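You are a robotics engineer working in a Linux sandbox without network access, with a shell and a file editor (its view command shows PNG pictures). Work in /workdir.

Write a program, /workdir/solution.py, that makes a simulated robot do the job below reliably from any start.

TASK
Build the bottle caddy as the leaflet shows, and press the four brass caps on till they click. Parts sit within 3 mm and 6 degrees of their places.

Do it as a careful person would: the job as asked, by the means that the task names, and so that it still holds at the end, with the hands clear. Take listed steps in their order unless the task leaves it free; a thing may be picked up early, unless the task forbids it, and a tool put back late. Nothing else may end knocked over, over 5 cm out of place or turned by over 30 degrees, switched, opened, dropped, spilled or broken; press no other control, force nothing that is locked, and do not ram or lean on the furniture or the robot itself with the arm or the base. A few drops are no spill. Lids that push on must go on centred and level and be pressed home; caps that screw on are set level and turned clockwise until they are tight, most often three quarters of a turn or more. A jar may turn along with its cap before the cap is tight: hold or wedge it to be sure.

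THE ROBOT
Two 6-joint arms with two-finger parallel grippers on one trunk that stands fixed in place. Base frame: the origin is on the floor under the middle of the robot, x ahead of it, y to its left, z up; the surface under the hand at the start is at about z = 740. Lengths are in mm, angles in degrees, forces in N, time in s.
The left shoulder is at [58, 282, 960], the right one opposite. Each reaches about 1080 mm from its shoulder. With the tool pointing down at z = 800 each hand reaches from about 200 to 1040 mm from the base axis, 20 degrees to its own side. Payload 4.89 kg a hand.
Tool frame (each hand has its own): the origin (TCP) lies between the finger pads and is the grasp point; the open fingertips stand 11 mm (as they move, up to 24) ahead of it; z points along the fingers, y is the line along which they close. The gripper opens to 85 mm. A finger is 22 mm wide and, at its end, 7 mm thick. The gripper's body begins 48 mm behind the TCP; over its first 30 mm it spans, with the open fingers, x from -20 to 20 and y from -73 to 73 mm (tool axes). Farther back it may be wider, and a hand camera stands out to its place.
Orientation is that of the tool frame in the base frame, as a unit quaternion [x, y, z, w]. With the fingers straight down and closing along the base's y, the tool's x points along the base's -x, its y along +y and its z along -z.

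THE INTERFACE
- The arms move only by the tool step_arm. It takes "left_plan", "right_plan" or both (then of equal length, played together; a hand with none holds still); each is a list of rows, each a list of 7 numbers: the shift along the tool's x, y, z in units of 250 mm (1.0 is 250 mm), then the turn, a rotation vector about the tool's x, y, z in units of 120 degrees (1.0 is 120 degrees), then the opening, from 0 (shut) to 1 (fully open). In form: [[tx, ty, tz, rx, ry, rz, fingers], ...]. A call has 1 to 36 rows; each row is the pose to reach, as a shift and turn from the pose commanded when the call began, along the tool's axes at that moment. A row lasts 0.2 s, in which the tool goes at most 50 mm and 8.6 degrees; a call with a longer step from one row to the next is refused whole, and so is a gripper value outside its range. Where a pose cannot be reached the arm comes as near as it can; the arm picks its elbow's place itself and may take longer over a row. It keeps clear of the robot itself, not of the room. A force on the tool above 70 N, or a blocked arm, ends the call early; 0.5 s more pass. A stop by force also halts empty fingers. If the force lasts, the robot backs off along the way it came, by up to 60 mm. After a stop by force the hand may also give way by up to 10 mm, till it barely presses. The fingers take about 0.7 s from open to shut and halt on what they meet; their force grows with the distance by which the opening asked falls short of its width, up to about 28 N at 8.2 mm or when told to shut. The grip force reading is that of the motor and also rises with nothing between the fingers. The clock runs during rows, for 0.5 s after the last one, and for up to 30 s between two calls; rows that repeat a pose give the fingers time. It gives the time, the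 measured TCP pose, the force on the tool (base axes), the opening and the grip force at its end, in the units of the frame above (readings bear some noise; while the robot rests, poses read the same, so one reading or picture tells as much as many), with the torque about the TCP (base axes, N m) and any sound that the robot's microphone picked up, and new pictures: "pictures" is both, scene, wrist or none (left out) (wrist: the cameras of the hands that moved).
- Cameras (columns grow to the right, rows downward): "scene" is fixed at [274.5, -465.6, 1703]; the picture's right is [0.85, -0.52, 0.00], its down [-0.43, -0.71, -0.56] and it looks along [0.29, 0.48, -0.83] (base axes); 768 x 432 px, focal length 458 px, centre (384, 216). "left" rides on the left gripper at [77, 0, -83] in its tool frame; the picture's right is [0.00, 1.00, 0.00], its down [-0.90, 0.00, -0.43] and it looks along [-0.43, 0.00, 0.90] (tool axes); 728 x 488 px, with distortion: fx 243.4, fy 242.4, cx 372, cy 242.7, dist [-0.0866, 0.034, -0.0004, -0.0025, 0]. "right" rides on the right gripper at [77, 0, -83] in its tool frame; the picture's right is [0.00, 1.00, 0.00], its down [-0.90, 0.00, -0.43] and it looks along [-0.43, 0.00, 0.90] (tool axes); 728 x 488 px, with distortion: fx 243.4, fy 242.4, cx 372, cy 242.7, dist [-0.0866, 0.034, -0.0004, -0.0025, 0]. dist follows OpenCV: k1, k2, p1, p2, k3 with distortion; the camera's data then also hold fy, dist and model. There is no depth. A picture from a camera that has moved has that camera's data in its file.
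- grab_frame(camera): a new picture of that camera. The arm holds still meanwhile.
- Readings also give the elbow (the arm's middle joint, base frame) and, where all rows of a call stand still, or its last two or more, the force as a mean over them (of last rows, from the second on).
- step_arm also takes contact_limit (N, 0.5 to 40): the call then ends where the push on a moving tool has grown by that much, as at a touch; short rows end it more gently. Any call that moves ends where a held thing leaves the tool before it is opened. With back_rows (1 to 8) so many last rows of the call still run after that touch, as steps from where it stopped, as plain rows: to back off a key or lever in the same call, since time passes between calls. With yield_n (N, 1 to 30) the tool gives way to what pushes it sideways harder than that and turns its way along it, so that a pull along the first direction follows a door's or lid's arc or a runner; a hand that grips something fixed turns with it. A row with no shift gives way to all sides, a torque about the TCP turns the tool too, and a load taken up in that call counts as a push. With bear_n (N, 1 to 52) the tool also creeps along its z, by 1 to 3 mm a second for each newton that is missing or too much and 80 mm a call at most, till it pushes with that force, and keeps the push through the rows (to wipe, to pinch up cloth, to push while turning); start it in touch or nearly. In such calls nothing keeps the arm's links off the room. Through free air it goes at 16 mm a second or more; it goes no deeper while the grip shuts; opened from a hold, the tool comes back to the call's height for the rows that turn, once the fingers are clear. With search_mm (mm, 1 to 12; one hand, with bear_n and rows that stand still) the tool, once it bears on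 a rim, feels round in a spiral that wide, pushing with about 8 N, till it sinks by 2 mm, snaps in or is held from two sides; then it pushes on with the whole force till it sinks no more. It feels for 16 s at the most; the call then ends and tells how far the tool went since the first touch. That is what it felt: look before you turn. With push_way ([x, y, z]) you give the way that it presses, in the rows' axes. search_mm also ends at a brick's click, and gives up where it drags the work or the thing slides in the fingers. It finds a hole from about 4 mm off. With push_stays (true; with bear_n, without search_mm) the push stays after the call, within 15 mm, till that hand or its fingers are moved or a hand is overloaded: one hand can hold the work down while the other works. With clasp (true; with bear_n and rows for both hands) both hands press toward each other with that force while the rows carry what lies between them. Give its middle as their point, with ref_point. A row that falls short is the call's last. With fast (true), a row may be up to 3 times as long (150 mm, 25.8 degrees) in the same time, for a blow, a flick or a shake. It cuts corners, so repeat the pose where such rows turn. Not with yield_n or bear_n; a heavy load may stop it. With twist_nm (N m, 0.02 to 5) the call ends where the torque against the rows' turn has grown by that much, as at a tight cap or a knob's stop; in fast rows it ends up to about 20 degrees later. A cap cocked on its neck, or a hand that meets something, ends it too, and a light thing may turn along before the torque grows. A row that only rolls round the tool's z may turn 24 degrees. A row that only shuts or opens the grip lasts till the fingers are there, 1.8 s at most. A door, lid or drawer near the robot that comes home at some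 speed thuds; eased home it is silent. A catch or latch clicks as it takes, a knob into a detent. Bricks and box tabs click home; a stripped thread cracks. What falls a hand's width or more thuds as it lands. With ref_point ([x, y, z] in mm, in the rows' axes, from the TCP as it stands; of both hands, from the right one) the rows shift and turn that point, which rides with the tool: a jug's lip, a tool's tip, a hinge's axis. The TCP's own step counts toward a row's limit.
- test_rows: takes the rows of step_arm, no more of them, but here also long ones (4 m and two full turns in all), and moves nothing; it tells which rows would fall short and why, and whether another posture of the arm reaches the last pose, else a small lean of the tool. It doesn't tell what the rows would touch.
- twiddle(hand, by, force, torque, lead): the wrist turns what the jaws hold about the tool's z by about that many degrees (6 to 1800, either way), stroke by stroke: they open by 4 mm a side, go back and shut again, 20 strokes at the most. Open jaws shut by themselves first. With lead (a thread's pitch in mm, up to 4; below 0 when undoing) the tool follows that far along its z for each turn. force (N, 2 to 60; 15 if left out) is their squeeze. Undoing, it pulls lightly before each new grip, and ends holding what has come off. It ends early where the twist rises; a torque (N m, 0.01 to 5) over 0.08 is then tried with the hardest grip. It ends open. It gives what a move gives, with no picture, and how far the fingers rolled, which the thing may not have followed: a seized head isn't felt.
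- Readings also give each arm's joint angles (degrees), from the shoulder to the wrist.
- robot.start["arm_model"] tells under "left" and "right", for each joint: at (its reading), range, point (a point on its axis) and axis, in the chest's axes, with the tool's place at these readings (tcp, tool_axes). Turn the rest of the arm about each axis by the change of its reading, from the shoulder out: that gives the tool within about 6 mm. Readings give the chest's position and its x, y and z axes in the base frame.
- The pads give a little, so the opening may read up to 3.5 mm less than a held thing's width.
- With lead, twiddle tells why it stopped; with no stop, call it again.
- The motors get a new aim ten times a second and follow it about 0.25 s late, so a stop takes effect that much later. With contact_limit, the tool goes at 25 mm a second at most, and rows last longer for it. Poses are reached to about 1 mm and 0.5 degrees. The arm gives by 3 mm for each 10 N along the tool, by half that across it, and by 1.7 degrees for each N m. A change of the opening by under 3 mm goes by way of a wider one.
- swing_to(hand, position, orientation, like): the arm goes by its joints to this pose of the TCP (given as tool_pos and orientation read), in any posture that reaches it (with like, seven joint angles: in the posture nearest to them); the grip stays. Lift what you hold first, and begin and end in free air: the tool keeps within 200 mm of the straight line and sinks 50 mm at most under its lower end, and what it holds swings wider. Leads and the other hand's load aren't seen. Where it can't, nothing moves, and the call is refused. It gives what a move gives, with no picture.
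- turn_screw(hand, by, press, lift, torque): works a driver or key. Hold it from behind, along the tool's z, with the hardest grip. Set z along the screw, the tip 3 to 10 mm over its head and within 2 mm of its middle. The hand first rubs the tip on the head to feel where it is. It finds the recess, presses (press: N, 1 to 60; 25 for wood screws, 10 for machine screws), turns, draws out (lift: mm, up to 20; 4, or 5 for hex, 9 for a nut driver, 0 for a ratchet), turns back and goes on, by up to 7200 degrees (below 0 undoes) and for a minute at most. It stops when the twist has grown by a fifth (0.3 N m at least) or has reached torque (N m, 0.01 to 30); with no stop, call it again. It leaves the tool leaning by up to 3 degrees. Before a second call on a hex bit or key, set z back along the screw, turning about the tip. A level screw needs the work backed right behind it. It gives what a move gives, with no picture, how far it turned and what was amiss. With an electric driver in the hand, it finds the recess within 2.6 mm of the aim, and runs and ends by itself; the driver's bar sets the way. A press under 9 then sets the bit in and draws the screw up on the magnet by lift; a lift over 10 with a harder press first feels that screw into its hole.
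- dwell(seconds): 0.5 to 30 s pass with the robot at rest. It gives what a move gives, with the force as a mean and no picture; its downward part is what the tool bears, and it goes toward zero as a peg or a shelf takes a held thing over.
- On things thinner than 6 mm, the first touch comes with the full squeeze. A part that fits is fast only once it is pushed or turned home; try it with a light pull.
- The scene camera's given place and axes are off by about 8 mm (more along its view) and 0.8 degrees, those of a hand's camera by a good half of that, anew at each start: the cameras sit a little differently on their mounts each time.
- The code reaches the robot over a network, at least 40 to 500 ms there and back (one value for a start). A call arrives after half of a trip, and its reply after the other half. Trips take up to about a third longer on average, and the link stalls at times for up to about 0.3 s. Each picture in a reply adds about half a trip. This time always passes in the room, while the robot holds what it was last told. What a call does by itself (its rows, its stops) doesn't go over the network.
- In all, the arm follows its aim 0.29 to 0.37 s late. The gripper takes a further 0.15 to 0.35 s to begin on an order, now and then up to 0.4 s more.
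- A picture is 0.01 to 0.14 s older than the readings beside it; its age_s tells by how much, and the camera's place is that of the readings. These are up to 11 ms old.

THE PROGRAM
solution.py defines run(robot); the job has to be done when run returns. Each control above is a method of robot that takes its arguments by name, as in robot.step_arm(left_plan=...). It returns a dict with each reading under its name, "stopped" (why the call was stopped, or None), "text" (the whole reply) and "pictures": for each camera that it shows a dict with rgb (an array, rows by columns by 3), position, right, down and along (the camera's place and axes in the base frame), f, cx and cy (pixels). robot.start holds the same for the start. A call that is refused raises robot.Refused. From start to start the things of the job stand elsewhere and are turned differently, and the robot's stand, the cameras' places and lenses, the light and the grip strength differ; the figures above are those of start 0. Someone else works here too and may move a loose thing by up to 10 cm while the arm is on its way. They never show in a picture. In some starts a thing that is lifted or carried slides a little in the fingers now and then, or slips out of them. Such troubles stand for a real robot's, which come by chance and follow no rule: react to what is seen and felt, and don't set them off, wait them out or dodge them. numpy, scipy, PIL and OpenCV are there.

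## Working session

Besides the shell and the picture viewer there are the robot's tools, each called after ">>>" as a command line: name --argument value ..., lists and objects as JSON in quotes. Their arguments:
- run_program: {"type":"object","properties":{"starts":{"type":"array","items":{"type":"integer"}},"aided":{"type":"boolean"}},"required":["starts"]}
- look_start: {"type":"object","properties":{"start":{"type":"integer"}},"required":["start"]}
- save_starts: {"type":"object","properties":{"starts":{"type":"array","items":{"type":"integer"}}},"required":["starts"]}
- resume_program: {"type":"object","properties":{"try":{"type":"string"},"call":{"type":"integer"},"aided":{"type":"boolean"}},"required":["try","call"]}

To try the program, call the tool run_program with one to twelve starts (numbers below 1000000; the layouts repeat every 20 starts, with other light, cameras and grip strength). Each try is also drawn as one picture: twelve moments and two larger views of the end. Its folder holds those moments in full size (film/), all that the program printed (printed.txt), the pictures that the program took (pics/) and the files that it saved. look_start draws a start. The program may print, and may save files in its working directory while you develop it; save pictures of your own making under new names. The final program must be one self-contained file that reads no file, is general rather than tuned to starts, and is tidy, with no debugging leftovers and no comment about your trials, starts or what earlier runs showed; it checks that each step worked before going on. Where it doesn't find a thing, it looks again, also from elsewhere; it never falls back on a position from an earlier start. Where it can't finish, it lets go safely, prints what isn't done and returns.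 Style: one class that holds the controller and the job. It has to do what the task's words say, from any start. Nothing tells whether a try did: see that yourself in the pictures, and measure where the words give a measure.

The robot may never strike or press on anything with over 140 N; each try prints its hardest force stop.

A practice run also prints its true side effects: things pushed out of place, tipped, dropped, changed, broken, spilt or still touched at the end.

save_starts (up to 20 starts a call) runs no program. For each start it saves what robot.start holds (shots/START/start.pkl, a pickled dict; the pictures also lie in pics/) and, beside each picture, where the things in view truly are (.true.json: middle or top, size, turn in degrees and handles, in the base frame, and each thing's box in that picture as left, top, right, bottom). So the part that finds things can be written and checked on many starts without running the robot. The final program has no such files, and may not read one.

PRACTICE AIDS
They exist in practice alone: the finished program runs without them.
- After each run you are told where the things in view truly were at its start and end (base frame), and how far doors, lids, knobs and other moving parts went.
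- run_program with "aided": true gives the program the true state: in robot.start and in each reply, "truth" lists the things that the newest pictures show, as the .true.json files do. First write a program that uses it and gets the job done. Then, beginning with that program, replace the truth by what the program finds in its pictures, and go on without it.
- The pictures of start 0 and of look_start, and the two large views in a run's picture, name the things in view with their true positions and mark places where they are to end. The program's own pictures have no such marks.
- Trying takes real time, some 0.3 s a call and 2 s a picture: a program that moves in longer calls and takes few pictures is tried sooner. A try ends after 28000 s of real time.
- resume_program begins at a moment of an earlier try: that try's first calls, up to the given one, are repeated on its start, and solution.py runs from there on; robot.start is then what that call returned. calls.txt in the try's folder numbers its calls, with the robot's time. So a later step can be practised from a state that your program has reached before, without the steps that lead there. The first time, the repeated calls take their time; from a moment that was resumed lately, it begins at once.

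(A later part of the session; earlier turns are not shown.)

```bash
cd /workdir; cat src/c_motion.py; cat src/z_run.py; cat src/dev_log.py
```

```text
class CaddyBuilder:
    """Holds the controller of both arms and the job."""

    def __init__(self, robot):
        self.robot = robot
        self.reply = robot.start
        self.tool, self.width, self.force, self.aim, self.opening = {}, {}, {}, {}, {}
        self.mount = {hand: MOUNT for hand in HANDS}
        self.shoulder = {hand: np.add(robot.start["arm_model"][hand]["point"][0], robot.start["chest position"])
                         for hand in HANDS}
        self.first_joints = {hand: list(map(float, robot.start[f"{hand}_joint angles"])) for hand in HANDS}
        self.twists = {hand: [] for hand in HANDS}
        self.load = {hand: None for hand in HANDS}
        self.calibrated = self.clicked = False
        self.read(robot.start)
        for hand in HANDS:
            self.aim[hand], self.opening[hand] = self.tool[hand], min(85.0, self.width[hand])
        self.things, self.tried, self.table = [], [], None
        self.furniture = {kind: self.add(kind) for kind in ("leaflet", "base", "rack", "stand")}
        self.base = self.furniture["base"]
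        self.parts = [self.add(kind, place, self.furniture[store]) for store in STOCK for kind, place in STOCK[store]]
        self.parts += [self.add(kind) for kind in SEATS if not HANDLING[kind].store for _ in SEATS[kind]]

    # ------------------------------------------------------------ controller

    def read(self, reply):
        """Takes in the readings of a reply, and notices a load that is gone."""
        self.reply = reply
        for hand in HANDS:
            self.tool[hand] = pose(reply[f"{hand}_tool_pos"])
            self.tool[hand][:3, :3] = Rotation.from_quat(reply[f"{hand}_orientation"]).as_matrix()
            self.width[hand] = reply[f"{hand}_gripper_width"]
            self.force[hand] = np.array(reply.get(f"{hand}_mean force", reply[f"{hand}_force"]))
        heard = reply.get("heard") or ""
        if "snap" in heard or "pop" in heard:
            self.clicked = heard.rfind("snap") > heard.rfind("pop")
        for hand, part in self.load.items():
            if part:
                before, part.pose = part.pose, self.tool[hand] @ part.grip
                if self.width[hand] < part.span / 2 or f"({hand} hand): the held thing left" in (reply["stopped"] or ""):
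                    part.pose[:3, 3] = (before[:3, 3] + part.pose[:3, 3]) / 2
                    self.lose(part)
                    self.aim.update(self.tool)
                    raise RuntimeError(f"the {part.kind} slipped out of the fingers")

    def view_of(self, hand, picture):
        """A picture with its camera's pose. The tool's reading gives the place; the camera's
        own data give the axes more finely, once their slight steady error is taken out."""
        axes = Rotation.from_matrix(np.c_[picture["right"], picture["down"], picture["along"]] @ MOUNT[:3, :3].T)
        self.twists[hand].append((Rotation.from_matrix(self.tool[hand][:3, :3]) * axes.inv()).as_rotvec())
        tool = self.tool[hand].copy()
        tool[:3, :3] = (Rotation.from_rotvec(np.mean(self.twists[hand][-12:], 0)) * axes).as_matrix()
        self.tool[hand] = tool
        fingers = self.hand_bodies(hand)[:-1] + self.hand_bodies(OTHER[hand])
        loads = [body for part in self.load.values() if part for body in bodies_of(part.form, part.pose)]
        return SimpleNamespace(hand=hand, rgb=picture["rgb"], tool=tool, camera=tool @ self.mount[hand], weight=1.0,
                               fingers=fingers, hands=fingers + loads,
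                               focal=(picture["f"], picture.get("fy", picture["f"])),
                               centre=(picture["cx"] - 0.5, picture["cy"] - 0.5), dist=picture.get("dist", np.zeros(5)))

    def look(self, hand):
        return self.view_of(hand, self.robot.grab_frame(camera=hand)["pictures"][hand])

    def posture(self, hand, tool):
        """How the arm stands with the tool at a pose: the heading of its plane, the turn of its last
        joint, how far its two long links stretch, and points along the middle of its wrist and forearm."""
        wrist = placed(tool, (0, 0, -242))
        x, y, _ = wrist - self.shoulder[hand]
        heading = np.arctan2(y, x) + SIDE[hand] * np.arcsin(min(1, 134 / np.hypot(x, y)))
        across = np.array([-np.sin(heading), np.cos(heading), 0])
        link = unit(np.cross(tool[:3, 2], across))
        knuckle = wrist - 100 * link
        up = np.cross(knuckle - self.shoulder[hand], across)
        bend = np.arccos(np.clip((up @ up + 392 ** 2 - 426 ** 2) / (2 * 392 * length(up)), -1, 1))
        forearm = unit(np.sin(bend) * up + np.cos(bend) * np.cross(up, across))
        corner = knuckle + SIDE[hand] * 127 * across
        return SimpleNamespace(heading=np.degrees(heading), turn=np.degrees(np.arctan2(-link @ tool[:3, 1], -link @ tool[:3, 0])),
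                               stretch=length(up), axis=np.r_[np.linspace(wrist, knuckle, 3), np.linspace(knuckle, corner, 4),
                                                              np.linspace(corner, corner + 392 * forearm, 10)])

    def spare_reach(self, hand, tool):
        """How far a pose is from the limits of the arm: of its reach, of its joints,
        and of its nearness to itself and the trunk. Negative where it cannot get there."""
        arm = self.posture(hand, tool)
        x, y, _ = arm.axis[0] - self.shoulder[hand]
        return min(808 - arm.stretch, 10 * (168 - abs(arm.turn)), 10 * (58 + SIDE[hand] * arm.heading),
                   arm.stretch - 152 - 4 * tilt_of(tool @ DOWN), x - 110, np.hypot(x, y) - 200)

    def arm_room(self, hand, tool, bodies):
        """The gap between some bodies or the table, and the arm behind the hand."""
        return clearance(self.posture(hand, tool).axis, bodies, ARM_RADIUS + 40) - ARM_RADIUS

    def line(self, hand, start, end, step=45.0, turn=8.0):
        """Poses along a straight line; the wrist turns the way that its range allows."""
        first, last = (self.posture(hand, tool) for tool in (start, end))
        yaws = [yaw_of(tool @ DOWN) for tool in (start, end)]
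        leans = [pose(yaw=-yaw) @ tool for yaw, tool in zip(yaws, (start, end))]
        swing = last.turn - first.turn + wrapped(last.heading - first.heading)
        swing += wrapped(yaws[1] - yaws[0] - swing)
        lean, shift = offset(*leans) * (0, 0, 0, 1, 1, 1), end[:3, 3] - start[:3, 3]
        count = int(max(length(shift) / step, (abs(swing) + length(lean)) / turn)) + 1
        poses = []
        for share in np.arange(1, count + 1) / count:
            poses.append(pose(yaw=yaws[0] + share * swing) @ leans[0] @ nudge(share * lean))
            poses[-1][:3, 3] = start[:3, 3] + share * shift
        return poses

    def arrived(self, hand):
        miss = offset(self.aim[hand], self.tool[hand])
        return max(length(miss[:3]), length(miss[3:])) < 10 + 0.4 * length(self.force[hand])

    def play(self, hand, poses, opening=None, **options):
        """Sends poses as rows. Returns why the arm was stopped, or None."""
        if opening is not None:
            self.opening[hand] = min(85, opening)
        while poses:
            steps = [offset(self.aim[hand], target) for target in poses[:36]]
            count = next((i for i, step in enumerate(steps) if length(step[3:]) > 170), len(steps))
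            rows = [[*map(float, step[:3] / 250), *map(float, step[3:] / 120), float(self.opening[hand] / 85)]
                    for step in steps[:count]]
            self.read(self.robot.step_arm(**{f"{hand}_plan": rows}, pictures="none", **options))
            self.aim[hand], poses = poses[count - 1], poses[count:]
            if not (self.reply["stopped"] or poses or self.arrived(hand)):
                self.read(self.robot.dwell(seconds=0.7))
            if self.reply["stopped"] or not (poses or self.arrived(hand)):
                self.aim[hand] = self.tool[hand]
                if "blocked" in (self.reply["stopped"] or ""):
                    raise RuntimeError(f"the {hand} arm was blocked")
                return self.reply["stopped"] or "the pose was not reached"
        return None

    def move(self, hand, *targets, step=45.0, turn=8.0, **options):
        poses = []
        for target in targets:
            poses += self.line(hand, poses[-1] if poses else self.aim[hand], target, step, turn)
        return self.play(hand, poses + poses[-1:], **options)

    def grip(self, hand, opening):
        return self.play(hand, [self.aim[hand]] * 2, opening)

    def settle(self, hand, target):
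        """Moves to a pose. The arm's error changes a little from spot to spot, so not all of it is taken out."""
        self.move(hand, target)
        error = self.tool[hand][:3, 3] - target[:3, 3]
        if length(np.cross(error, target[:3, 2])) > 0.8:
            self.move(hand, shifted(self.aim[hand], -max(0.5, 1 - 0.75 / length(error)) * error))

    # ------------------------------------------------------------ the things on the table

    def add(self, kind, matrix=np.eye(4), holder=None):
        """A thing's holder is what it stands in. In a hand, its grip is its pose there and its span what lies
        between the pads. Its seat is its place on the base once it is built in. It is lost until it is found."""
        self.things.append(SimpleNamespace(kind=kind, form=SHAPES[kind], pose=matrix, holder=holder,
                                           grip=None, span=0, seat=None, lost=holder is None))
        return self.things[-1]

    def of_kind(self, kind):
        return [thing for thing in self.things if thing.kind == kind]

    def group(self, thing):
        """A thing with all that stands in it."""
        return [thing] + [other for other in self.things if other.holder is thing]

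    def whole(self, thing):
        return compound([(each.form, inverse(thing.pose) @ each.pose) for each in self.group(thing)])

    def put(self, thing, matrix):
        change = matrix @ inverse(thing.pose)
        for each in self.group(thing):
            each.pose = change @ each.pose
        thing.lost = False

    def unload(self, part):
        part.grip = None
        self.load = {hand: None if load is part else load for hand, load in self.load.items()}

    def lose(self, thing):
        self.unload(thing)
        thing.lost, thing.holder, thing.seat = True, None, None

    def astray(self, part):
        """Whether a part lies otherwise than the kit came."""
        return part.holder is None and (HANDLING[part.kind].store is not None or tilt_of(part.pose) > 4)

    def known(self, *skipped):
        return [thing for thing in self.things
                if thing.grip is None and not (thing.holder or thing).lost and all(thing is not s for s in skipped)]

    def obstacles(self, *skipped):
        return [body for thing in self.known(*skipped) for body in bodies_of(thing.form, thing.pose)]

    # ------------------------------------------------------------ getting about

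    def hand_bodies(self, hand):
        return bodies_of(gripper_shape(round(self.width[hand])), self.tool[hand])

    def surroundings(self, hand):
        """All that a hand has to keep clear of; a lost thing may still be where it was."""
        things = [thing for thing in self.things if thing is not self.load[hand] and not (thing.lost and thing.kind in SEATS)]
        return [body for thing in things for body in bodies_of(thing.form, thing.pose)] + self.hand_bodies(OTHER[hand])

    def room(self, hand, tool, bodies):
        """The gap between some bodies or the table, and the arm, the hand and its load at a pose."""
        part = self.load[hand]
        points = gripper_shape(round(max(self.opening[hand], self.width[hand]))).skin
        points = np.r_[points, placed(part.grip, part.form.skin)] if part else points
        return min(clearance(placed(tool, points), bodies), self.arm_room(hand, tool, bodies))

    def within_reach(self, hand, tool, spare=3.0):
        """The pose, drawn toward the shoulder as far as it takes for the arm to get there."""
        inward = unit((self.shoulder[hand] - tool[:3, 3]) * (1, 1, 0))
        nearer = (shifted(tool, inward * distance) for distance in range(0, 200, 5))
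        return next((each for each in nearer if self.spare_reach(hand, each) >= spare), tool)

    def route(self, hand, target):
        """Stops on a free way to a pose: straight there, or up, across and down. None if there is none."""
        start, bodies = self.aim[hand], self.surroundings(hand)

        def free(a, b, margin):
            poses = self.line(hand, a, b, 18, 8)
            return (all(self.spare_reach(hand, tool) > -4 for tool in poses)
                    and all(self.room(hand, tool, bodies) >= margin for tool in poses))

        ends = [min(4, self.room(hand, tool, bodies)) - 2 for tool in (start, target)]
        if ends[1] < -2 or self.spare_reach(hand, target) <= -4:
            return None
        for margin in (30, 18) if self.load[hand] else (18,):
            if free(start, target, margin):
                return [target]
            for upright, height in product((False, True), np.arange(max(start[2, 3], target[2, 3]), 1200, 20)):
                up, over = (raised(levelled(tool @ DOWN) @ DOWN if upright else tool, height - tool[2, 3])
                            for tool in (start, target))
                up, over = self.within_reach(hand, up, 0), self.within_reach(hand, over, 0)
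                if free(up, over, margin) and free(start, up, ends[0]) and free(over, target, ends[1]):
                    return [up, over, target]
        return None

    def travel(self, hand, target, opening=None):
        """Goes to a pose by a free way. Tells whether the hand got there."""
        stops = self.route(hand, target)
        if stops is None:
            return False
        poses = []
        for stop in stops:
            here = poses[-1] if poses else self.aim[hand]
            if length(offset(here, stop)) > 0.5 or stop is target:
                poses += self.line(hand, here, stop, 40) + [stop]
        if self.play(hand, poses):
            return False
        return opening is None or abs(opening - self.opening[hand]) < 1 or not self.grip(hand, opening)

    def park(self, hand):
        """Takes a hand to its resting place; if no straight way leads there, it is raised and swings there by its joints."""
        if length(offset(self.aim[hand], PARKED[hand])) < 10 or self.travel(hand, PARKED[hand]):
            return
        above_all = [solid(box(2000, 2000, (0, 1030)))]
        rise = max(0, 40 - self.room(hand, self.tool[hand], above_all))
        self.move(hand, self.within_reach(hand, raised(self.tool[hand], rise)), contact_limit=10)
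        if self.room(hand, self.tool[hand], above_all) < 0:
            raise RuntimeError(f"the {hand} hand cannot get clear")
        target = raised(PARKED[hand], max(0, self.tool[hand][2, 3] - PARKED[hand][2, 3]))
        self.read(self.robot.swing_to(hand=hand, position=target[:3, 3].tolist(), like=self.first_joints[hand],
                                      orientation=Rotation.from_matrix(target[:3, :3]).as_quat().tolist()))
        self.aim[hand] = self.tool[hand]

    def go(self, hand, *choices, opening=None):
        """Goes to the first of some poses that it can get to, if need be by way of its resting place."""
        if not any(self.travel(hand, target, opening) for target in choices):
            self.park(hand)
            if not any(self.travel(hand, target, opening) for target in choices):
                raise RuntimeError(f"the {hand} hand found no free way")

    def take_turn(self, hand):
        """Gets the other hand out of the way."""
        self.park(OTHER[hand])


def run(robot):
    builder = CaddyBuilder(robot)
    builder.build()
    builder.finish()

import pickle as _pickle, time as _time, traceback as _tb
def _K(t): return {'corner post':'post','slotted divider':'divider','handle board':'handle','caddy base':'base','post cap':'cap'}.get(t['name'],t['name'])
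def _P(t): return pose((*t['centre'][:2],t['foot_top_z'][0]+(13 if 'post' in t['name'] else 20 if 'base' in t['name'] else 0)),t['yaw'])
def _f(a,n=1): return '['+' '.join('%.*f'%(n,x) for x in np.ravel(a))+']'
def _p(m): return '%s yaw %.0f tilt %.0f'%(_f(m[:3,3],0),yaw_of(m),tilt_of(m))
def _h(h): return '%s %s z%s t%d o%d c%.1f'%(h.hand,_f(h.grasp.pose[:3,3],0),_f(h.grasp.pose[:3,2],1),h.grasp.thickness,getattr(h,'opening',0),h.cost)
class Dev(CaddyBuilder):
    def __init__(self, robot):
        self.metas=[]; self.tag=''; self.truth=None; self.goal=None; self.states={}; self.troubles=0; self.marks=[]
        np.set_printoptions(precision=2,suppress=True,linewidth=200)
        super().__init__(robot)
    def add(self,*a):
        t=super().add(*a); t.number=len(self.things)-1; return t
    def note(self,*a):
        print('!!',self.reply['time'],self.tag,*a)
    def look(self,hand):
        r=self.robot.grab_frame(camera=hand); self.truth=r.get('truth')
        if r.get('heard'): self.note('heard in look',r['heard'])
        return self.view_of(hand,r['pictures'][hand])
    def view_of(self,hand,picture):
        v=super().view_of(hand,picture)
        m={k:x for k,x in vars(v).items() if k!='rgb'}; m['tag']=self.tag; m['time']=self.reply['time']; m['width']=self.width[hand]; m['truth']=self.truth
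        m['things']=[(t.kind,t.pose,t.grip,t.seat) for t in self.things]; m['holders']=[(t.holder and t.holder.number,t.lost) for t in self.things]
        v.index=len(self.metas); self.metas.append(m)
        print('  view',v.index,hand)
        self.check_truth(hand)
        return v
    def read(self,reply):
        if reply['time']>2900 or self.troubles>12: raise SystemExit('watchdog')
        if reply.get('heard') and reply['heard']!='snap': self.note('heard',reply['heard'],reply['time'])
        if reply['stopped'] and 'as much as was asked' not in reply['stopped']: self.note('stopped',reply['stopped'][:90],_f(reply['left_tool_pos'],0),_f(reply['right_tool_pos'],0),reply['left_gripper_width'],reply['right_gripper_width'])
        super().read(reply)
    def play(self,hand,poses,opening=None,**o):
        r=super().play(hand,poses,opening,**o)
        extra={k:v for k,v in self.reply.items() if not k.startswith(('left','right','chest','stopped')) and k not in('text','pictures','truth','time','stopped','arm_model')}
        rel=''
        if self.goal is not None and self.load[hand]: rel='rel '+_f(offset(self.goal,self.load[hand].pose),1)
        print('   ',hand[0],self.reply['time'],len(poses),_f(self.tool[hand][:3,3]),'yaw %.1f'%yaw_of(self.tool[hand]@DOWN),'d',_f(self.tool[hand][:3,3]-poses[-1][:3,3]),'F',_f(self.force[hand]),'w',self.width[hand],rel,('CONTACT' if r and 'as much as was asked' in r else r) or '',extra or '',o.get('contact_limit',''))
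        if r=='the pose was not reached': self.note('not reached',hand,_f(self.tool[hand][:3,3]-poses[-1][:3,3]),_f(self.force[hand]),_p(poses[-1]@DOWN),self.reply.get('text','')[:150].replace('\n',' '))
        return r
    def route(self,hand,target):
        t=_time.time();r=super().route(hand,target)
        if r is None or _time.time()-t>3: print('  route',hand,_f(target[:3,3]),r and len(r),'%.1fs'%(_time.time()-t))
        return r
    def park(self,hand):
        sw=self.robot.swing_to if hasattr(self.robot,'swing_to') else None
        if _tb.extract_stack()[-2].name=='go': self.note('no way at first',hand,_p(self.aim[hand]@DOWN))
        super().park(hand)
        if length(offset(self.aim[hand],PARKED[hand]))>1e-6 and self.aim[hand] is self.tool[hand]: self.note('SWUNG',hand,_p(self.aim[hand]@DOWN))
    def sightings(self,thing,views,area):
        r=super().sightings(thing,views,area)
        print('  sightings',thing.kind,[_f((*m[:2,3],yaw_of(m)),0) for m in r]); return r
    def survey(self,shift=(0,0)):
        if self.metas: self.note('survey',shift)
        return super().survey(shift)
    def measure(self,thing,views,spread,point=(0,0,0),**k):
        b=thing.pose;f=super().measure(thing,views,spread,point,**k)
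        print('  measure',thing.kind,thing.number,'d',_f(offset(b@pose(point),f.pose@pose(point))),'n %d sup %.2f'%(f.count,f.support),'' if f.seen else 'UNSEEN',
              'vs seat '+_f(offset(self.base.pose@thing.seat@pose(point),f.pose@pose(point))) if thing.seat is not None else '')
        return f
    def measure_grip(self,views,part,tool,widen,slide):
        f=super().measure_grip(views,part,tool,widen,slide)
        print('  grip',widen,slide,'d',_f(offset(np.eye(4),inverse(tool)@f.pose@inverse(part.grip))),'n %d sup %.2f'%(f.count,f.support))
        return f
    def update_grip(self,hand,*a):
        b=self.load[hand].grip; super().update_grip(hand,*a)
        d=offset(np.eye(4),self.load[hand].grip@inverse(b))[[0,2,4]]
        if np.abs(d).max()>3: self.note('slid',_f(d))
        self.check_truth(hand,'after update')
    def check_truth(self,hand,tag=''):
        L=self.load[hand]
        if L and self.truth:
            c=placed(L.pose,(L.form.skin.min(0)+L.form.skin.max(0))/2)
            T=sorted((t for t in self.truth if _K(t)==L.kind),key=lambda t:length(c-t['centre']))
            if T and length(c-T[0]['centre'])<35: print('     truth of load in tool axes',_f(self.tool[hand][:3,:3].T@(T[0]['centre']-c)),'tilt',T[0].get('tilt'),'own tilt %.1f'%tilt_of(L.pose),tag)
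    def post_watcher(self,hand,*a):
        r=super().post_watcher(hand,*a)
        if not r: self.note('no watcher')
        return r
    def insert(self,hand,goal,*a,**k):
        self.goal=goal; print('  INSERT',self.load[hand].kind); t=self.reply['time']
        try: super().insert(hand,goal,*a,**k)
        finally: self.goal=None
        print('  INSERTED %.0f'%(self.reply['time']-t))
    def slide_in(self,hand,goal,*a):
        super().slide_in(hand,goal,*a)
        if self.height_over(hand,goal)>3 and not self.clicked: self.note('stuck at %.1f'%self.height_over(hand,goal))
    def plan_relay(self,part,holds,seat=None):
        t=_time.time(); p=super().plan_relay(part,holds,seat)
        self.note('relay',part.kind,'early' if seat is None else '','%.0fs'%(_time.time()-t),*(['NO PLAN'] if p is None else [_h(p.hold),'to',_p(p.goal),'c%.1f'%p.cost]+(['GIVER',_h(p.giver)] if p.giver else [])))
        return p
    def trace(self,part,views,*g):
        t=_time.time(); f=super().trace(part,views,*g); tr=''
        c=placed(f.pose,(part.form.skin.min(0)+part.form.skin.max(0))/2)
        T=sorted((t for m in self.metas[-len(views):] for t in m['truth'] or () if _K(t)==part.kind),key=lambda t:length(c-t['centre']))
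        if T: tr='truth off %.1f tilt %s'%(length(c-T[0]['centre']),T[0].get('tilt'))
        self.note('trace',part.kind,part.number,'views %d+%d'%(len(self.metas)-len(views),len(views)),_p(f.pose),'sup %.2f n %d %.0fs'%(f.support,f.count,_time.time()-t),tr)
        return f
    def take_in(self,part):
        super().take_in(part)
        if part.holder: self.note('in',part.holder.kind,'seated' if part.seat is not None else '')
    def lose(self,thing):
        if not thing.lost and _tb.extract_stack()[-2].name=='check_neighbours': self.note('neighbour gone',thing.kind,thing.number)
        super().lose(thing)
    def close_on(self,hand,tool,hover):
        if _tb.extract_stack()[-2].name=='straighten': self.note('STRAIGHTEN')
        return super().close_on(hand,tool,hover)
    def calibrate_camera(self,hand):
        self.tag='cal'; r=super().calibrate_camera(hand)
        print('mount',hand,_f(offset(MOUNT,self.mount[hand]),2),'base',_f(self.base.pose[:3,3],2),yaw_of(self.base.pose)); return r
    def take_stock(self):
        self.tag='survey'; super().take_stock()
        for t in self.things: print('  thing',t.number,t.kind,_f((*t.pose[:3,3],yaw_of(t.pose))))
    def snapshot(self):
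        self.states[self.reply['time']]=_pickle.dumps(dict(shoulder=self.shoulder,table=self.table,mount=self.mount,aim=self.aim,opening=self.opening,twists=self.twists,tried=self.tried,
            load={h:p and p.number for h,p in self.load.items()},
            things=[{**{k:v for k,v in vars(t).items() if k!='form'},'holder':t.holder and t.holder.number} for t in self.things]))
    def relay(self,part,seat=None):
        self.snapshot(); return super().relay(part,seat)
    def install(self,kind,seat):
        self.tag=kind; print('== INSTALL',kind,_f(seat[:3,3],0),'t',self.reply['time'])
        return super().install(kind,seat)
    def advance(self):
        self.snapshot()
        try: super().advance()
        except (RuntimeError,self.robot.Refused) as e: self.note('TROUBLE',e); self.troubles+=1; raise
        except LookupError as e: self.note('GIVE UP',e,_tb.format_exc() if type(e) is not LookupError else ''); raise
    def save(self):
        _pickle.dump(self.metas,open('metas.pkl','wb')); _pickle.dump(self.states,open('states.pkl','wb'))
        print('='*3200)
    def restore(self,blob):
        st=_pickle.loads(blob)
        for k in ('mount','aim','opening','twists','table','shoulder','tried'): setattr(self,k,st[k])
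        for t,d in zip(self.things,st['things']):
            vars(t).update(d); t.form=SHAPES[t.kind]; t.holder=None if d['holder'] is None else self.things[d['holder']]
        self.load={h:None if n is None else self.things[n] for h,n in st['load'].items()}
        self.take_stock=lambda:None; self.calibrated=True

def run(robot):
    if 'STATE' in globals():
        import base64,zlib
        robot.start=dict(robot.start); robot.start.update(robot.dwell(seconds=0.5)); robot.start.setdefault('arm_model',{h:{'point':[[60,s*420,0]]} for h,s in (('left',1),('right',-1))})
    c=Dev(robot)
    if 'STATE' in globals(): c.restore(zlib.decompress(base64.b64decode(STATE)))
    try: c.build(); c.finish()
    except SystemExit: print('!! WATCHDOG')
    except Exception: print('!!',_tb.format_exc())
    finally: c.save()
```

```bash
cd /workdir; sed -n 1,380p src/d_job.py
```

```text
    # ------------------------------------------------------------ finding

    def look_down(self, hand, spots):
        self.take_turn(hand)
        return [self.look(hand) for x, y in spots
                if any(self.travel(hand, self.within_reach(hand, hand_pose((x, y, z), pitch=-20))) for z in (1020, 1080))]

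    def survey(self, shift=(0, 0)):
        return [view for hand in HANDS for view in self.look_down(hand, np.add(SURVEY[hand], shift))]

    def searches(self, thing, views):
        """Views with the area to search in them: those given, else some from above the place
        where a thing was, and then views of the whole table from ever other places."""
        if views:
            yield views, WORK_AREA
        else:
            x, y, _ = thing.pose[:3, 3]
            spots = [(x + 30, y - 140), (x + 190, y), (x + 30, y + 140)]
            yield self.look_down("left" if y > 40 else "right", spots), ((x - 260, x + 260), (y - 260, y + 260))
        for shift in ((-60, 70), (50, -80), (0, 0)):
            yield self.survey(shift), WORK_AREA

    def sightings(self, thing, views, area):
        """The poses at which the views show such a thing, other than the known ones; the clearest first."""
        others, form, results = self.obstacles(), self.whole(thing), []
        variants = [pose((x, 0, 0), yaw) for x in (0, -37, 37) for yaw in (0, 180)] if thing.kind == "rack" else [pose()]
        for rank, guess in enumerate([thing.pose] + candidates(thing.kind, views, area, others)):
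            if thing.kind != "leaflet" and abs(yaw_of(inverse(thing.pose) @ guess)) > 90:
                guess = guess @ pose(yaw=180)
            near = clearest(views, placed(guess, thing.form.skin), others, 2 if self.calibrated else 1)
            for variant in variants:
                found = fit(near, form, guess @ variant, (7, 7, 0.3 if self.calibrated else 2, 0, 0, 2.5), others)
                if found.support > SEEN and found.count > 15:
                    results.append((found.support - 0.03 * rank, raised(found.pose, guess[2, 3] - found.pose[2, 3])))
        poses = []
        for _, matrix in sorted(results, key=lambda result: -result[0]):
            if gap(placed(matrix, thing.form.skin), others) > -4:
                poses.append(matrix)
                others = others + bodies_of(thing.form, matrix)
        return poses

    def find(self, things, views=()):
        """Looks on the table for those of some things that are lost, until all are found."""
        lost = [thing for thing in things if thing.lost]
        for views, area in self.searches(lost[0], views) if lost else ():
            for kind in dict.fromkeys(thing.kind for thing in lost):
                alike = [thing for thing in lost if thing.kind == kind]
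                for thing, matrix in zip(alike, self.sightings(alike[0], views, area)):
                    self.put(thing, matrix)
            lost = [thing for thing in lost if thing.lost]
            if not lost:
                return
        if lost:
            raise RuntimeError("not found: " + ", ".join(thing.kind for thing in lost))

    def calibration_views(self, hand):
        side, centre = SIDE[hand], self.base.pose[:3, 3]
        x, y, _ = centre - self.shoulder[hand]
        ahead = np.degrees(np.arctan2(y, x))
        views = []
        for yaw, pitch, across, distance in ((0, -15, 150, 220), (0, 25, 0, 190), (0, -15, -150, 220), (0, -38, 0, 180),
                                             (-90, -38, 0, 180), (-90, 0, 0, 110), (90, 0, 0, 110), (90, -38, 0, 180),
                                             (160, -10, 0, 150)):
            tool = hand_pose(centre, ahead + side * yaw, pitch) @ pose((-45, side * across, -distance))
            for lift in range(0, 150, 30):
                tried = self.within_reach(hand, raised(tool, lift), 10)
                if self.room(hand, tried, self.obstacles()) >= 35 and self.travel(hand, tried):
                    views.append(self.look(hand))
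                    break
        return views

    def calibrate_camera(self, hand):
        """Finds how a camera sits on its hand. Returns the views that it took."""
        for _ in range(3):
            self.find([self.base])
            self.take_turn(hand)
            views = self.calibration_views(hand)
            found = calibrate(views, self.base.pose, self.obstacles(self.base)) if len(views) > 4 else None
            if found and min(found.supports) > 0.35 and np.median(found.supports) > 0.6:
                self.mount[hand], self.base.pose = found.mount, found.pose
                return views
            self.lose(self.base)
        raise RuntimeError(f"the {hand} camera could not be calibrated")

    def turn_posts(self, views):
        """Finds which way the grooves of the posts face; they are all packed alike."""
        posts, merits = self.of_kind("post"), np.zeros(4)
        for post in posts:
            others = self.obstacles(post)
            near = clearest(views, placed(post.pose, post.form.skin), others, 3)
            merits += [fit(near, post.form, post.pose @ turn, (2, 2, 0.5, 0.5, 0.5, 2), others).support
                       for turn in HANDLING["post"].turns]
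        for post in posts:
            post.pose = post.pose @ HANDLING["post"].turns[merits.argmax()]

    def take_stock(self):
        """Finds all things and calibrates both cameras. The table reaches at least as far as the things do."""
        views = self.survey()
        self.find(self.furniture.values(), views)
        views += self.calibrate_camera("right") + self.calibrate_camera("left")
        self.calibrated = True
        for view in views:
            view.camera = view.tool @ self.mount[view.hand]
        for thing in (self.furniture[kind] for kind in ("leaflet", "rack", "stand")):
            near = clearest(views, placed(thing.pose, thing.form.skin), self.obstacles(*self.group(thing)), 3)
            self.measure(thing, near, (6, 6, 0, 0, 0, 1))
        self.turn_posts(views)
        self.find(self.parts, views)
        self.table = solid(np.concatenate([placed(thing.pose, thing.form.skin) for thing in self.things]))

    # ------------------------------------------------------------ finding again

    def look_around(self, point, rise):
        """Views of a spot from all sides."""
        views = []
        for hand in HANDS:
            self.take_turn(hand)
            for azimuth, slope in ((35, 0.57), (90, 0.73), (145, 0.57), (-90, 0.13)):
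                tools = [self.within_reach(hand, looking_at(point, SIDE[hand] * azimuth, slope * rise, rise + more))
                         for more in (0, 50, 100)]
                if any(self.room(hand, tool, self.obstacles()) > 30 and self.travel(hand, tool, 85) for tool in tools):
                    views.append(self.look(hand))
        return views

    def vacant(self, part, holder):
        """The places for a part, on the base or in its store, that no other part takes up."""
        places = SEATS[part.kind] if holder is self.base else [
            place for kind, place in STOCK[holder.kind] if HANDLING[kind].thickness == HANDLING[part.kind].thickness]
        taken = [(inverse(holder.pose) @ other.pose)[:3, 3] for other in self.parts if other.holder is holder and other is not part]
        return [place for place in places if all(length(place[:3, 3] - point) > 25 for point in taken)]

    def homes(self, part):
        holders = filter(None, (self.base, self.furniture.get(HANDLING[part.kind].store)))
        return [(holder, place) for holder in holders for place in self.vacant(part, holder)]

    def trace(self, part, views, *guesses):
        """The fit of a lost part that some views bear out best: at a guess, in a vacant place, or lying anyhow."""
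        known = compound([(thing.form, thing.pose) for thing in self.known()])
        turns = HANDLING[part.kind].turns if part.kind == "post" else [pose()]
        fits = [close_fit(views, part.form, holder.pose @ place @ turn, (3, 1.5, 1, 1, 0.5, 1), known.solids)
                for (holder, place), turn in product(self.homes(part), turns)]
        fits += [best_fit(views, part.form, [guess], known.solids) for guess in guesses]
        fits += (stray_caps if part.kind == "cap" else stray_wood)(views, part.form, known)
        return max(fits, key=lambda found: found.support)

    def take_in(self, part):
        """Notes what a part that was found again stands in, and whether it is built in; a cap has to have clicked."""
        how, clicked, part.seat = HANDLING[part.kind], part.seat is not None, None
        for holder, place in self.homes(part):
            misses = [np.abs(offset(holder.pose @ place @ turn, part.pose)) for turn in how.turns]
            if any((miss < (20, 5, how.entry + 4, 16, 5, 16)).all() for miss in misses):
                part.holder = holder
                seat, miss = min(((place @ turn, miss) for turn, miss in zip(how.symmetry, misses)), key=lambda pair: pair[1][5])
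                if holder is self.base and miss[5] < 16 and self.sits_in(part, seat) and (clicked or part.kind != "cap"):
                    part.seat = seat

    def check_neighbours(self, part, views):
        """Gives up as lost the parts that the views of a fallen one no longer show in their places."""
        for other in self.known(part, *self.furniture.values()):
            points, others = placed(other.pose, other.form.skin), self.obstacles(other)
            if gap(points, bodies_of(part.form, part.pose), 100) < 100:
                found = fit(clearest(views, points, others, 3), other.form, other.pose, (2, 2, 1, 1, 1, 1), others)
                if found.count > 60 and found.support < GONE:
                    self.lose(other)

    def locate(self, part):
        """Finds a part that has fallen or been moved, near where it was or ever farther off, and makes sure from close by."""
        last = part.pose[:2, 3]
        for x, y in [last] + sorted(SEARCH, key=lambda spot: length(spot - last)):
            found = self.trace(part, self.look_around(np.array([x, y, TABLE + 30]), 300))
            if found.support > SEEN:
                self.put(part, found.pose)
                views = self.look_around(placed(part.pose, part.form.middle), 190)
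                self.lose(part)
                found = self.trace(part, views, found.pose)
                if found.support > SURE:
                    self.put(part, rested(part.kind, found.pose))
                    self.take_in(part)
                    self.check_neighbours(part, views)
                    return
        raise LookupError(f"a {part.kind} is nowhere on the table")

    # ------------------------------------------------------------ measuring

    def measure(self, thing, views, spread, point=(0, 0, 0), widen=1):
        """Refines a thing's pose from some views; the fit that it returns tells whether the thing was seen.
        spread holds about a point of the thing, and is widened by a factor if the fit is poor."""
        form, others, pivot = self.whole(thing), self.obstacles(*self.group(thing)), thing.pose @ pose(point)
        found = fit(views, form, thing.pose, spread, others, pivot)
        if found.support < 0.7 and widen > 1:
            wider = fit(views, form, thing.pose, np.multiply(spread, widen), others, pivot)
            found = wider if wider.support > found.support + 0.1 else found
        crowded = len(self.group(thing)) > 1 or thing.holder is self.furniture["rack"]
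        found.seen = found.support > (GONE if crowded else SEEN)
        if found.seen:
            self.put(thing, found.pose)
        return found

    def measure_base(self, views):
        return self.measure(self.base, views, (2, 2, 0, 0, 0, 1), widen=4)

    def post_watcher(self, hand, goal, height):
        """Brings the free hand to where its camera sees best how the other one's load comes down from a height to a goal."""
        part, watcher, choices = self.load[hand], OTHER[hand], []
        stops = (raised(goal, height), goal)
        points = np.concatenate([placed(stop, part.form.skin[::len(part.form.skin) // 60 + 1]) for stop in stops])
        tools = [stop @ inverse(part.grip) for stop in stops]
        above, below = (bodies_of(gripper_shape(round(self.width[hand])), tool) for tool in tools)
        screens, bodies = self.obstacles() + above, self.surroundings(watcher) + above + below
        for azimuth, rise in product(range(30, 151, 20), (120, 220)):
            tool = looking_at(points.mean(0), SIDE[watcher] * azimuth, 300, rise)
            if self.spare_reach(watcher, tool) > 10 and self.room(watcher, tool, bodies) > 30:
                eye = (tool @ MOUNT)[:3, 3]
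                facing = abs(tools[0][:3, 1] @ unit(eye - points.mean(0)))
                choices.append(((0.3 + facing) * (1 - hidden(eye, points, screens, -1).mean()), tool))
        return any(self.travel(watcher, tool, 85) for _, tool in sorted(choices, key=lambda choice: -choice[0])[:4])

    def measure_grip(self, views, part, tool, widen, slide):
        """Where a part sits between the pads, if it has slid down by about so much; they leave it three
        ways to move. The wider the search, the more of its edges have to bear the result out."""
        bare = [SimpleNamespace(**{**vars(view), "hands": view.fingers}) for view in views]
        guess = tool @ pose(-slide * unit(tool[2, :3] * (1, 0, 1))) @ part.grip
        spread = np.array([2.0 * widen, 0.2, 2.0 * widen, 0.2, 2.0 * widen, 0.2])
        found = fit(bare, part.form, guess, spread, self.obstacles(), tool)
        found.support *= min(1, found.count / 12 / widen) * (depth_of(part.form, inverse(found.pose) @ tool) > 3)
        return found

    def update_grip(self, hand, own_view=None, tolerance=1.0):
        """Follows the load if it has slid. The hand's own camera sees it edge on, and counts for little."""
        part, views = self.load[hand], [own_view or self.look(hand), self.look(OTHER[hand])]
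        views[0] = SimpleNamespace(**{**vars(views[0]), "weight": 0.03})
        found = self.measure_grip(views, part, self.tool[hand], 1, 0)
        if found.support < 0.8:
            slides = np.arange(0, np.clip(depth_of(part.form, inverse(part.grip)), 1, 40), 12)
            wider = max((self.measure_grip(views, part, self.tool[hand], 4, slide) for slide in slides),
                        key=lambda each: each.support)
            found = wider if wider.support > max(SURE, found.support + 0.1) else found
        grip = inverse(self.tool[hand]) @ found.pose
        change = offset(np.eye(4), grip @ inverse(part.grip))
        if found.support > SEEN and max(np.abs(change[[0, 2, 4]]) / (1.0, 1.5, 0.8)) > tolerance:
            part.grip, part.pose = grip, found.pose

    def anchors(self, kind, seat):
        """The built parts that a part is to slide into or onto, each with the point of it that counts."""
        if kind == "handle":
            return [(divider, (0, 0, 77)) for divider in self.of_kind("divider")]
        if kind in ("divider", "post"):
            return []
        posts = sorted(self.of_kind("post"), key=lambda post: length(post.seat[:2, 3] - seat[:2, 3]))
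        height = POST_HEIGHT if "side" in kind else DOWEL_TOP
        return [(post, (0, 0, height)) for post in posts[:1 if kind == "cap" else 2]]

    def goal_for(self, kind, seat):
        """A seat's pose in the room, moved to suit the way that its anchors really stand."""
        goal, anchors = self.base.pose @ seat, self.anchors(kind, seat)
        if not anchors:
            return goal
        meant = np.array([placed(self.base.pose @ thing.seat, point) for thing, point in anchors])
        real = np.array([placed(thing.pose, point) for thing, point in anchors])
        headings = [np.angle(complex(*(points[-1] - points[0])[:2]), deg=True) for points in (meant, real)]
        return shifted(goal, (real - meant).mean(0) * (1, 1, 0)) @ pose(yaw=wrapped(headings[1] - headings[0]))

    def misfit(self, part, goal):
        """How far a part is from a goal at its middle, and how far too high at its highest corner."""
        errors = placed(part.pose, part.form.corners) - placed(goal, part.form.corners)
        return length(errors.mean(0)), errors[:, 2].max()

    def sits_in(self, part, seat):
        distance, rise = self.misfit(part, self.base.pose @ seat)
        return distance < 2.8 and rise < 3.3

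    # ------------------------------------------------------------ planning

    def cost_at(self, hand, tool, opening, bodies, lift):
        """How awkward it is to bring the hand to a pose and away from it; infinite if it cannot be done."""
        tilt, points = tilt_of(tool @ DOWN), gripper_shape(opening).skin
        if tilt > MOST_TILT + 8 or placed(tool, points)[:, 2].min() < TABLE + 0.5:
            return np.inf
        ways = (raised, backed) if tilt > 5 else (raised,)
        spare = min(self.spare_reach(hand, way(tool, distance)) for way in ways for distance in (0, lift))
        if spare < 2:
            return np.inf
        room = min(25, self.arm_room(hand, tool, bodies) - 4)
        for distance, way in product((0, 30, 70), ways):
            room = gap(placed(way(tool, distance), points), bodies, room) if room >= 0.5 else 0
        if room < 0.5:
            return np.inf
        tries = sum(other == hand and length(offset(before, tool)) < 8 for other, before in self.tried)
        return (self.posture(hand, tool).turn / 90) ** 2 + 20 / spare + 25 / room + 8 * tries

    def best_opening(self, hand, tool, thickness, bodies, lift):
        """The cost of a pose with the fingers well open or, in a tight spot, barely; and that opening."""
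        wide, narrow = opening_for(thickness), opening_for(thickness, 5)
        cost = self.cost_at(hand, tool, wide, bodies, lift)
        return (cost, wide) if cost < 6 else min((cost, wide), (6 + self.cost_at(hand, tool, narrow, bodies, lift), narrow))

    def holds(self, part, place, grasps, bodies=None, hands=HANDS):
        """The ways to take hold of a part at a place by some grasps."""
        bodies = self.obstacles(part) if bodies is None else bodies
        for grasp, hand in product(grasps, hands):
            lift = depth_of(part.form, grasp.pose) + 15
            cost, opening = self.best_opening(hand, place @ grasp.pose, grasp.thickness, bodies, lift)
            if cost < np.inf:
                yield SimpleNamespace(part=part, hand=hand, grasp=grasp, opening=opening, cost=cost + grasp.cost)

    def plan(self, holds, goal, turns, lift):
        """The handiest of some holds for bringing a part to a pose, in one of some turns; or None."""
        costs, plans = {}, []
        for hold in holds:
            bodies = self.obstacles(hold.part)
            for turn in turns:
                tool = goal @ turn @ hold.grasp.pose
                key = (hold.hand, *(tool[:3].round(1) + 0.0).flat)
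                costs[key] = costs.get(key) or self.best_opening(hold.hand, tool, hold.grasp.thickness, bodies, lift)
                plans.append(SimpleNamespace(hold=hold, turn=turn, goal=goal @ turn, opening=costs[key][1],
                                             cost=hold.cost + costs[key][0], giver=None))
        return cheapest(plans)

    def plan_seat(self, part, place, seat):
        how = HANDLING[part.kind]
        return self.plan(self.holds(part, levelled(place), how.grasps), self.base.pose @ seat, how.symmetry, how.entry + 15)

    def walled_in(self, part, place):
        """Whether the finished caddy would keep both hands from a part at a place on the table."""
        bodies = bodies_of(SHAPES["finished caddy"], self.base.pose)
        bodies += [body for thing in self.furniture.values() for body in bodies_of(thing.form, thing.pose)]
        return all(hold.cost > 12 for hold in self.holds(part, levelled(place), HANDLING[part.kind].grasps, bodies))

    def free_places(self, part):
        """Where a part can be left: vacant places of its store, else on the table. Those come
        first that lie midway between the arms, have room around them and were not tried in vain."""
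        store, bodies = self.furniture.get(HANDLING[part.kind].store), self.obstacles(part)
        if store:
            places = [(store.pose @ place, 0) for place in self.vacant(part, store)]
        else:
            places = [pose((x, y, TABLE), yaw) for x in range(360, 760, 25) for y in range(-400, 400, 25)
                      for yaw in ((0,) if part.kind == "cap" else (0, 90, 45, 135))]
            places = [(place, gap(placed(place, part.form.skin), bodies, 100)) for place in places
                      if encloses(self.table, placed(raised(place, 1), part.form.corners))]

        def drawback(place, room):
            tries = sum(length(place[:2, 3] - tool[:2, 3]) < 18 for _, tool in self.tried)
            return length(place[:2, 3] - (500, 0)) - 2 * room + 100 * max(0, tries - 1)

        for place, room in sorted(places, key=lambda each: drawback(*each)):
            if store or room > 30 and not self.walled_in(part, place):
                yield place

    def plan_down(self, hold, places, stance):
        """The plan for leaving a part in a stance, at the first of some places that suits a hold; or None."""
        turns = [turn @ stance for turn in HANDLING[hold.part.kind].turns]
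        return next(filter(None, (self.plan([hold], place, turns, 50) for place in places)), None)

    def plan_hand_over(self, giver, grasps, places):
        """The plan for the other hand to take a part from a hold, by one of some grasps, and to put it down; or None."""
        part, taker, bodies = giver.part, OTHER[giver.hand], self.obstacles(giver.part)
        for grasp in (grasp for grasp in grasps if can_meet(giver.grasp, grasp)):
            frame = meeting_frame(**{giver.hand: giver.grasp.pose, taker: grasp.pose})
            for meeting in (each @ inverse(frame) for each in MEETINGS):
                holds = [*self.holds(part, meeting, [giver.grasp], bodies, [giver.hand]),
                         *self.holds(part, meeting, [grasp], bodies, [taker])]
                if len(holds) == 2:
                    plan = self.plan_down(holds[1], places, pose())
                    if plan:
                        plan.giver, plan.meeting, plan.cost = giver, meeting, plan.cost + giver.cost + holds[0].cost
                        return plan
                    break
        return None

    def plan_relay(self, part, holds, seat=None):
        """How to bring a part to a free place, with one hand or by way of both; with a seat, to a place from
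        which a hand can take it there. holds gives the holds of the part that also suit some stances."""
        places = list(islice((place for place in self.free_places(part) if seat is None or self.plan_seat(part, place, seat)), 24))
        for stance in STANCES.get(part.kind, [pose()]):
            plans = (self.plan_down(hold, places, stance) for hold in islice(holds((stance, 0)), 80))
            plan = cheapest(islice(filter(None, plans), 16))
            if plan:
                return plan
        grasps = HANDLING[part.kind].grasps + pinches(part.kind, (pose(), 0))
```

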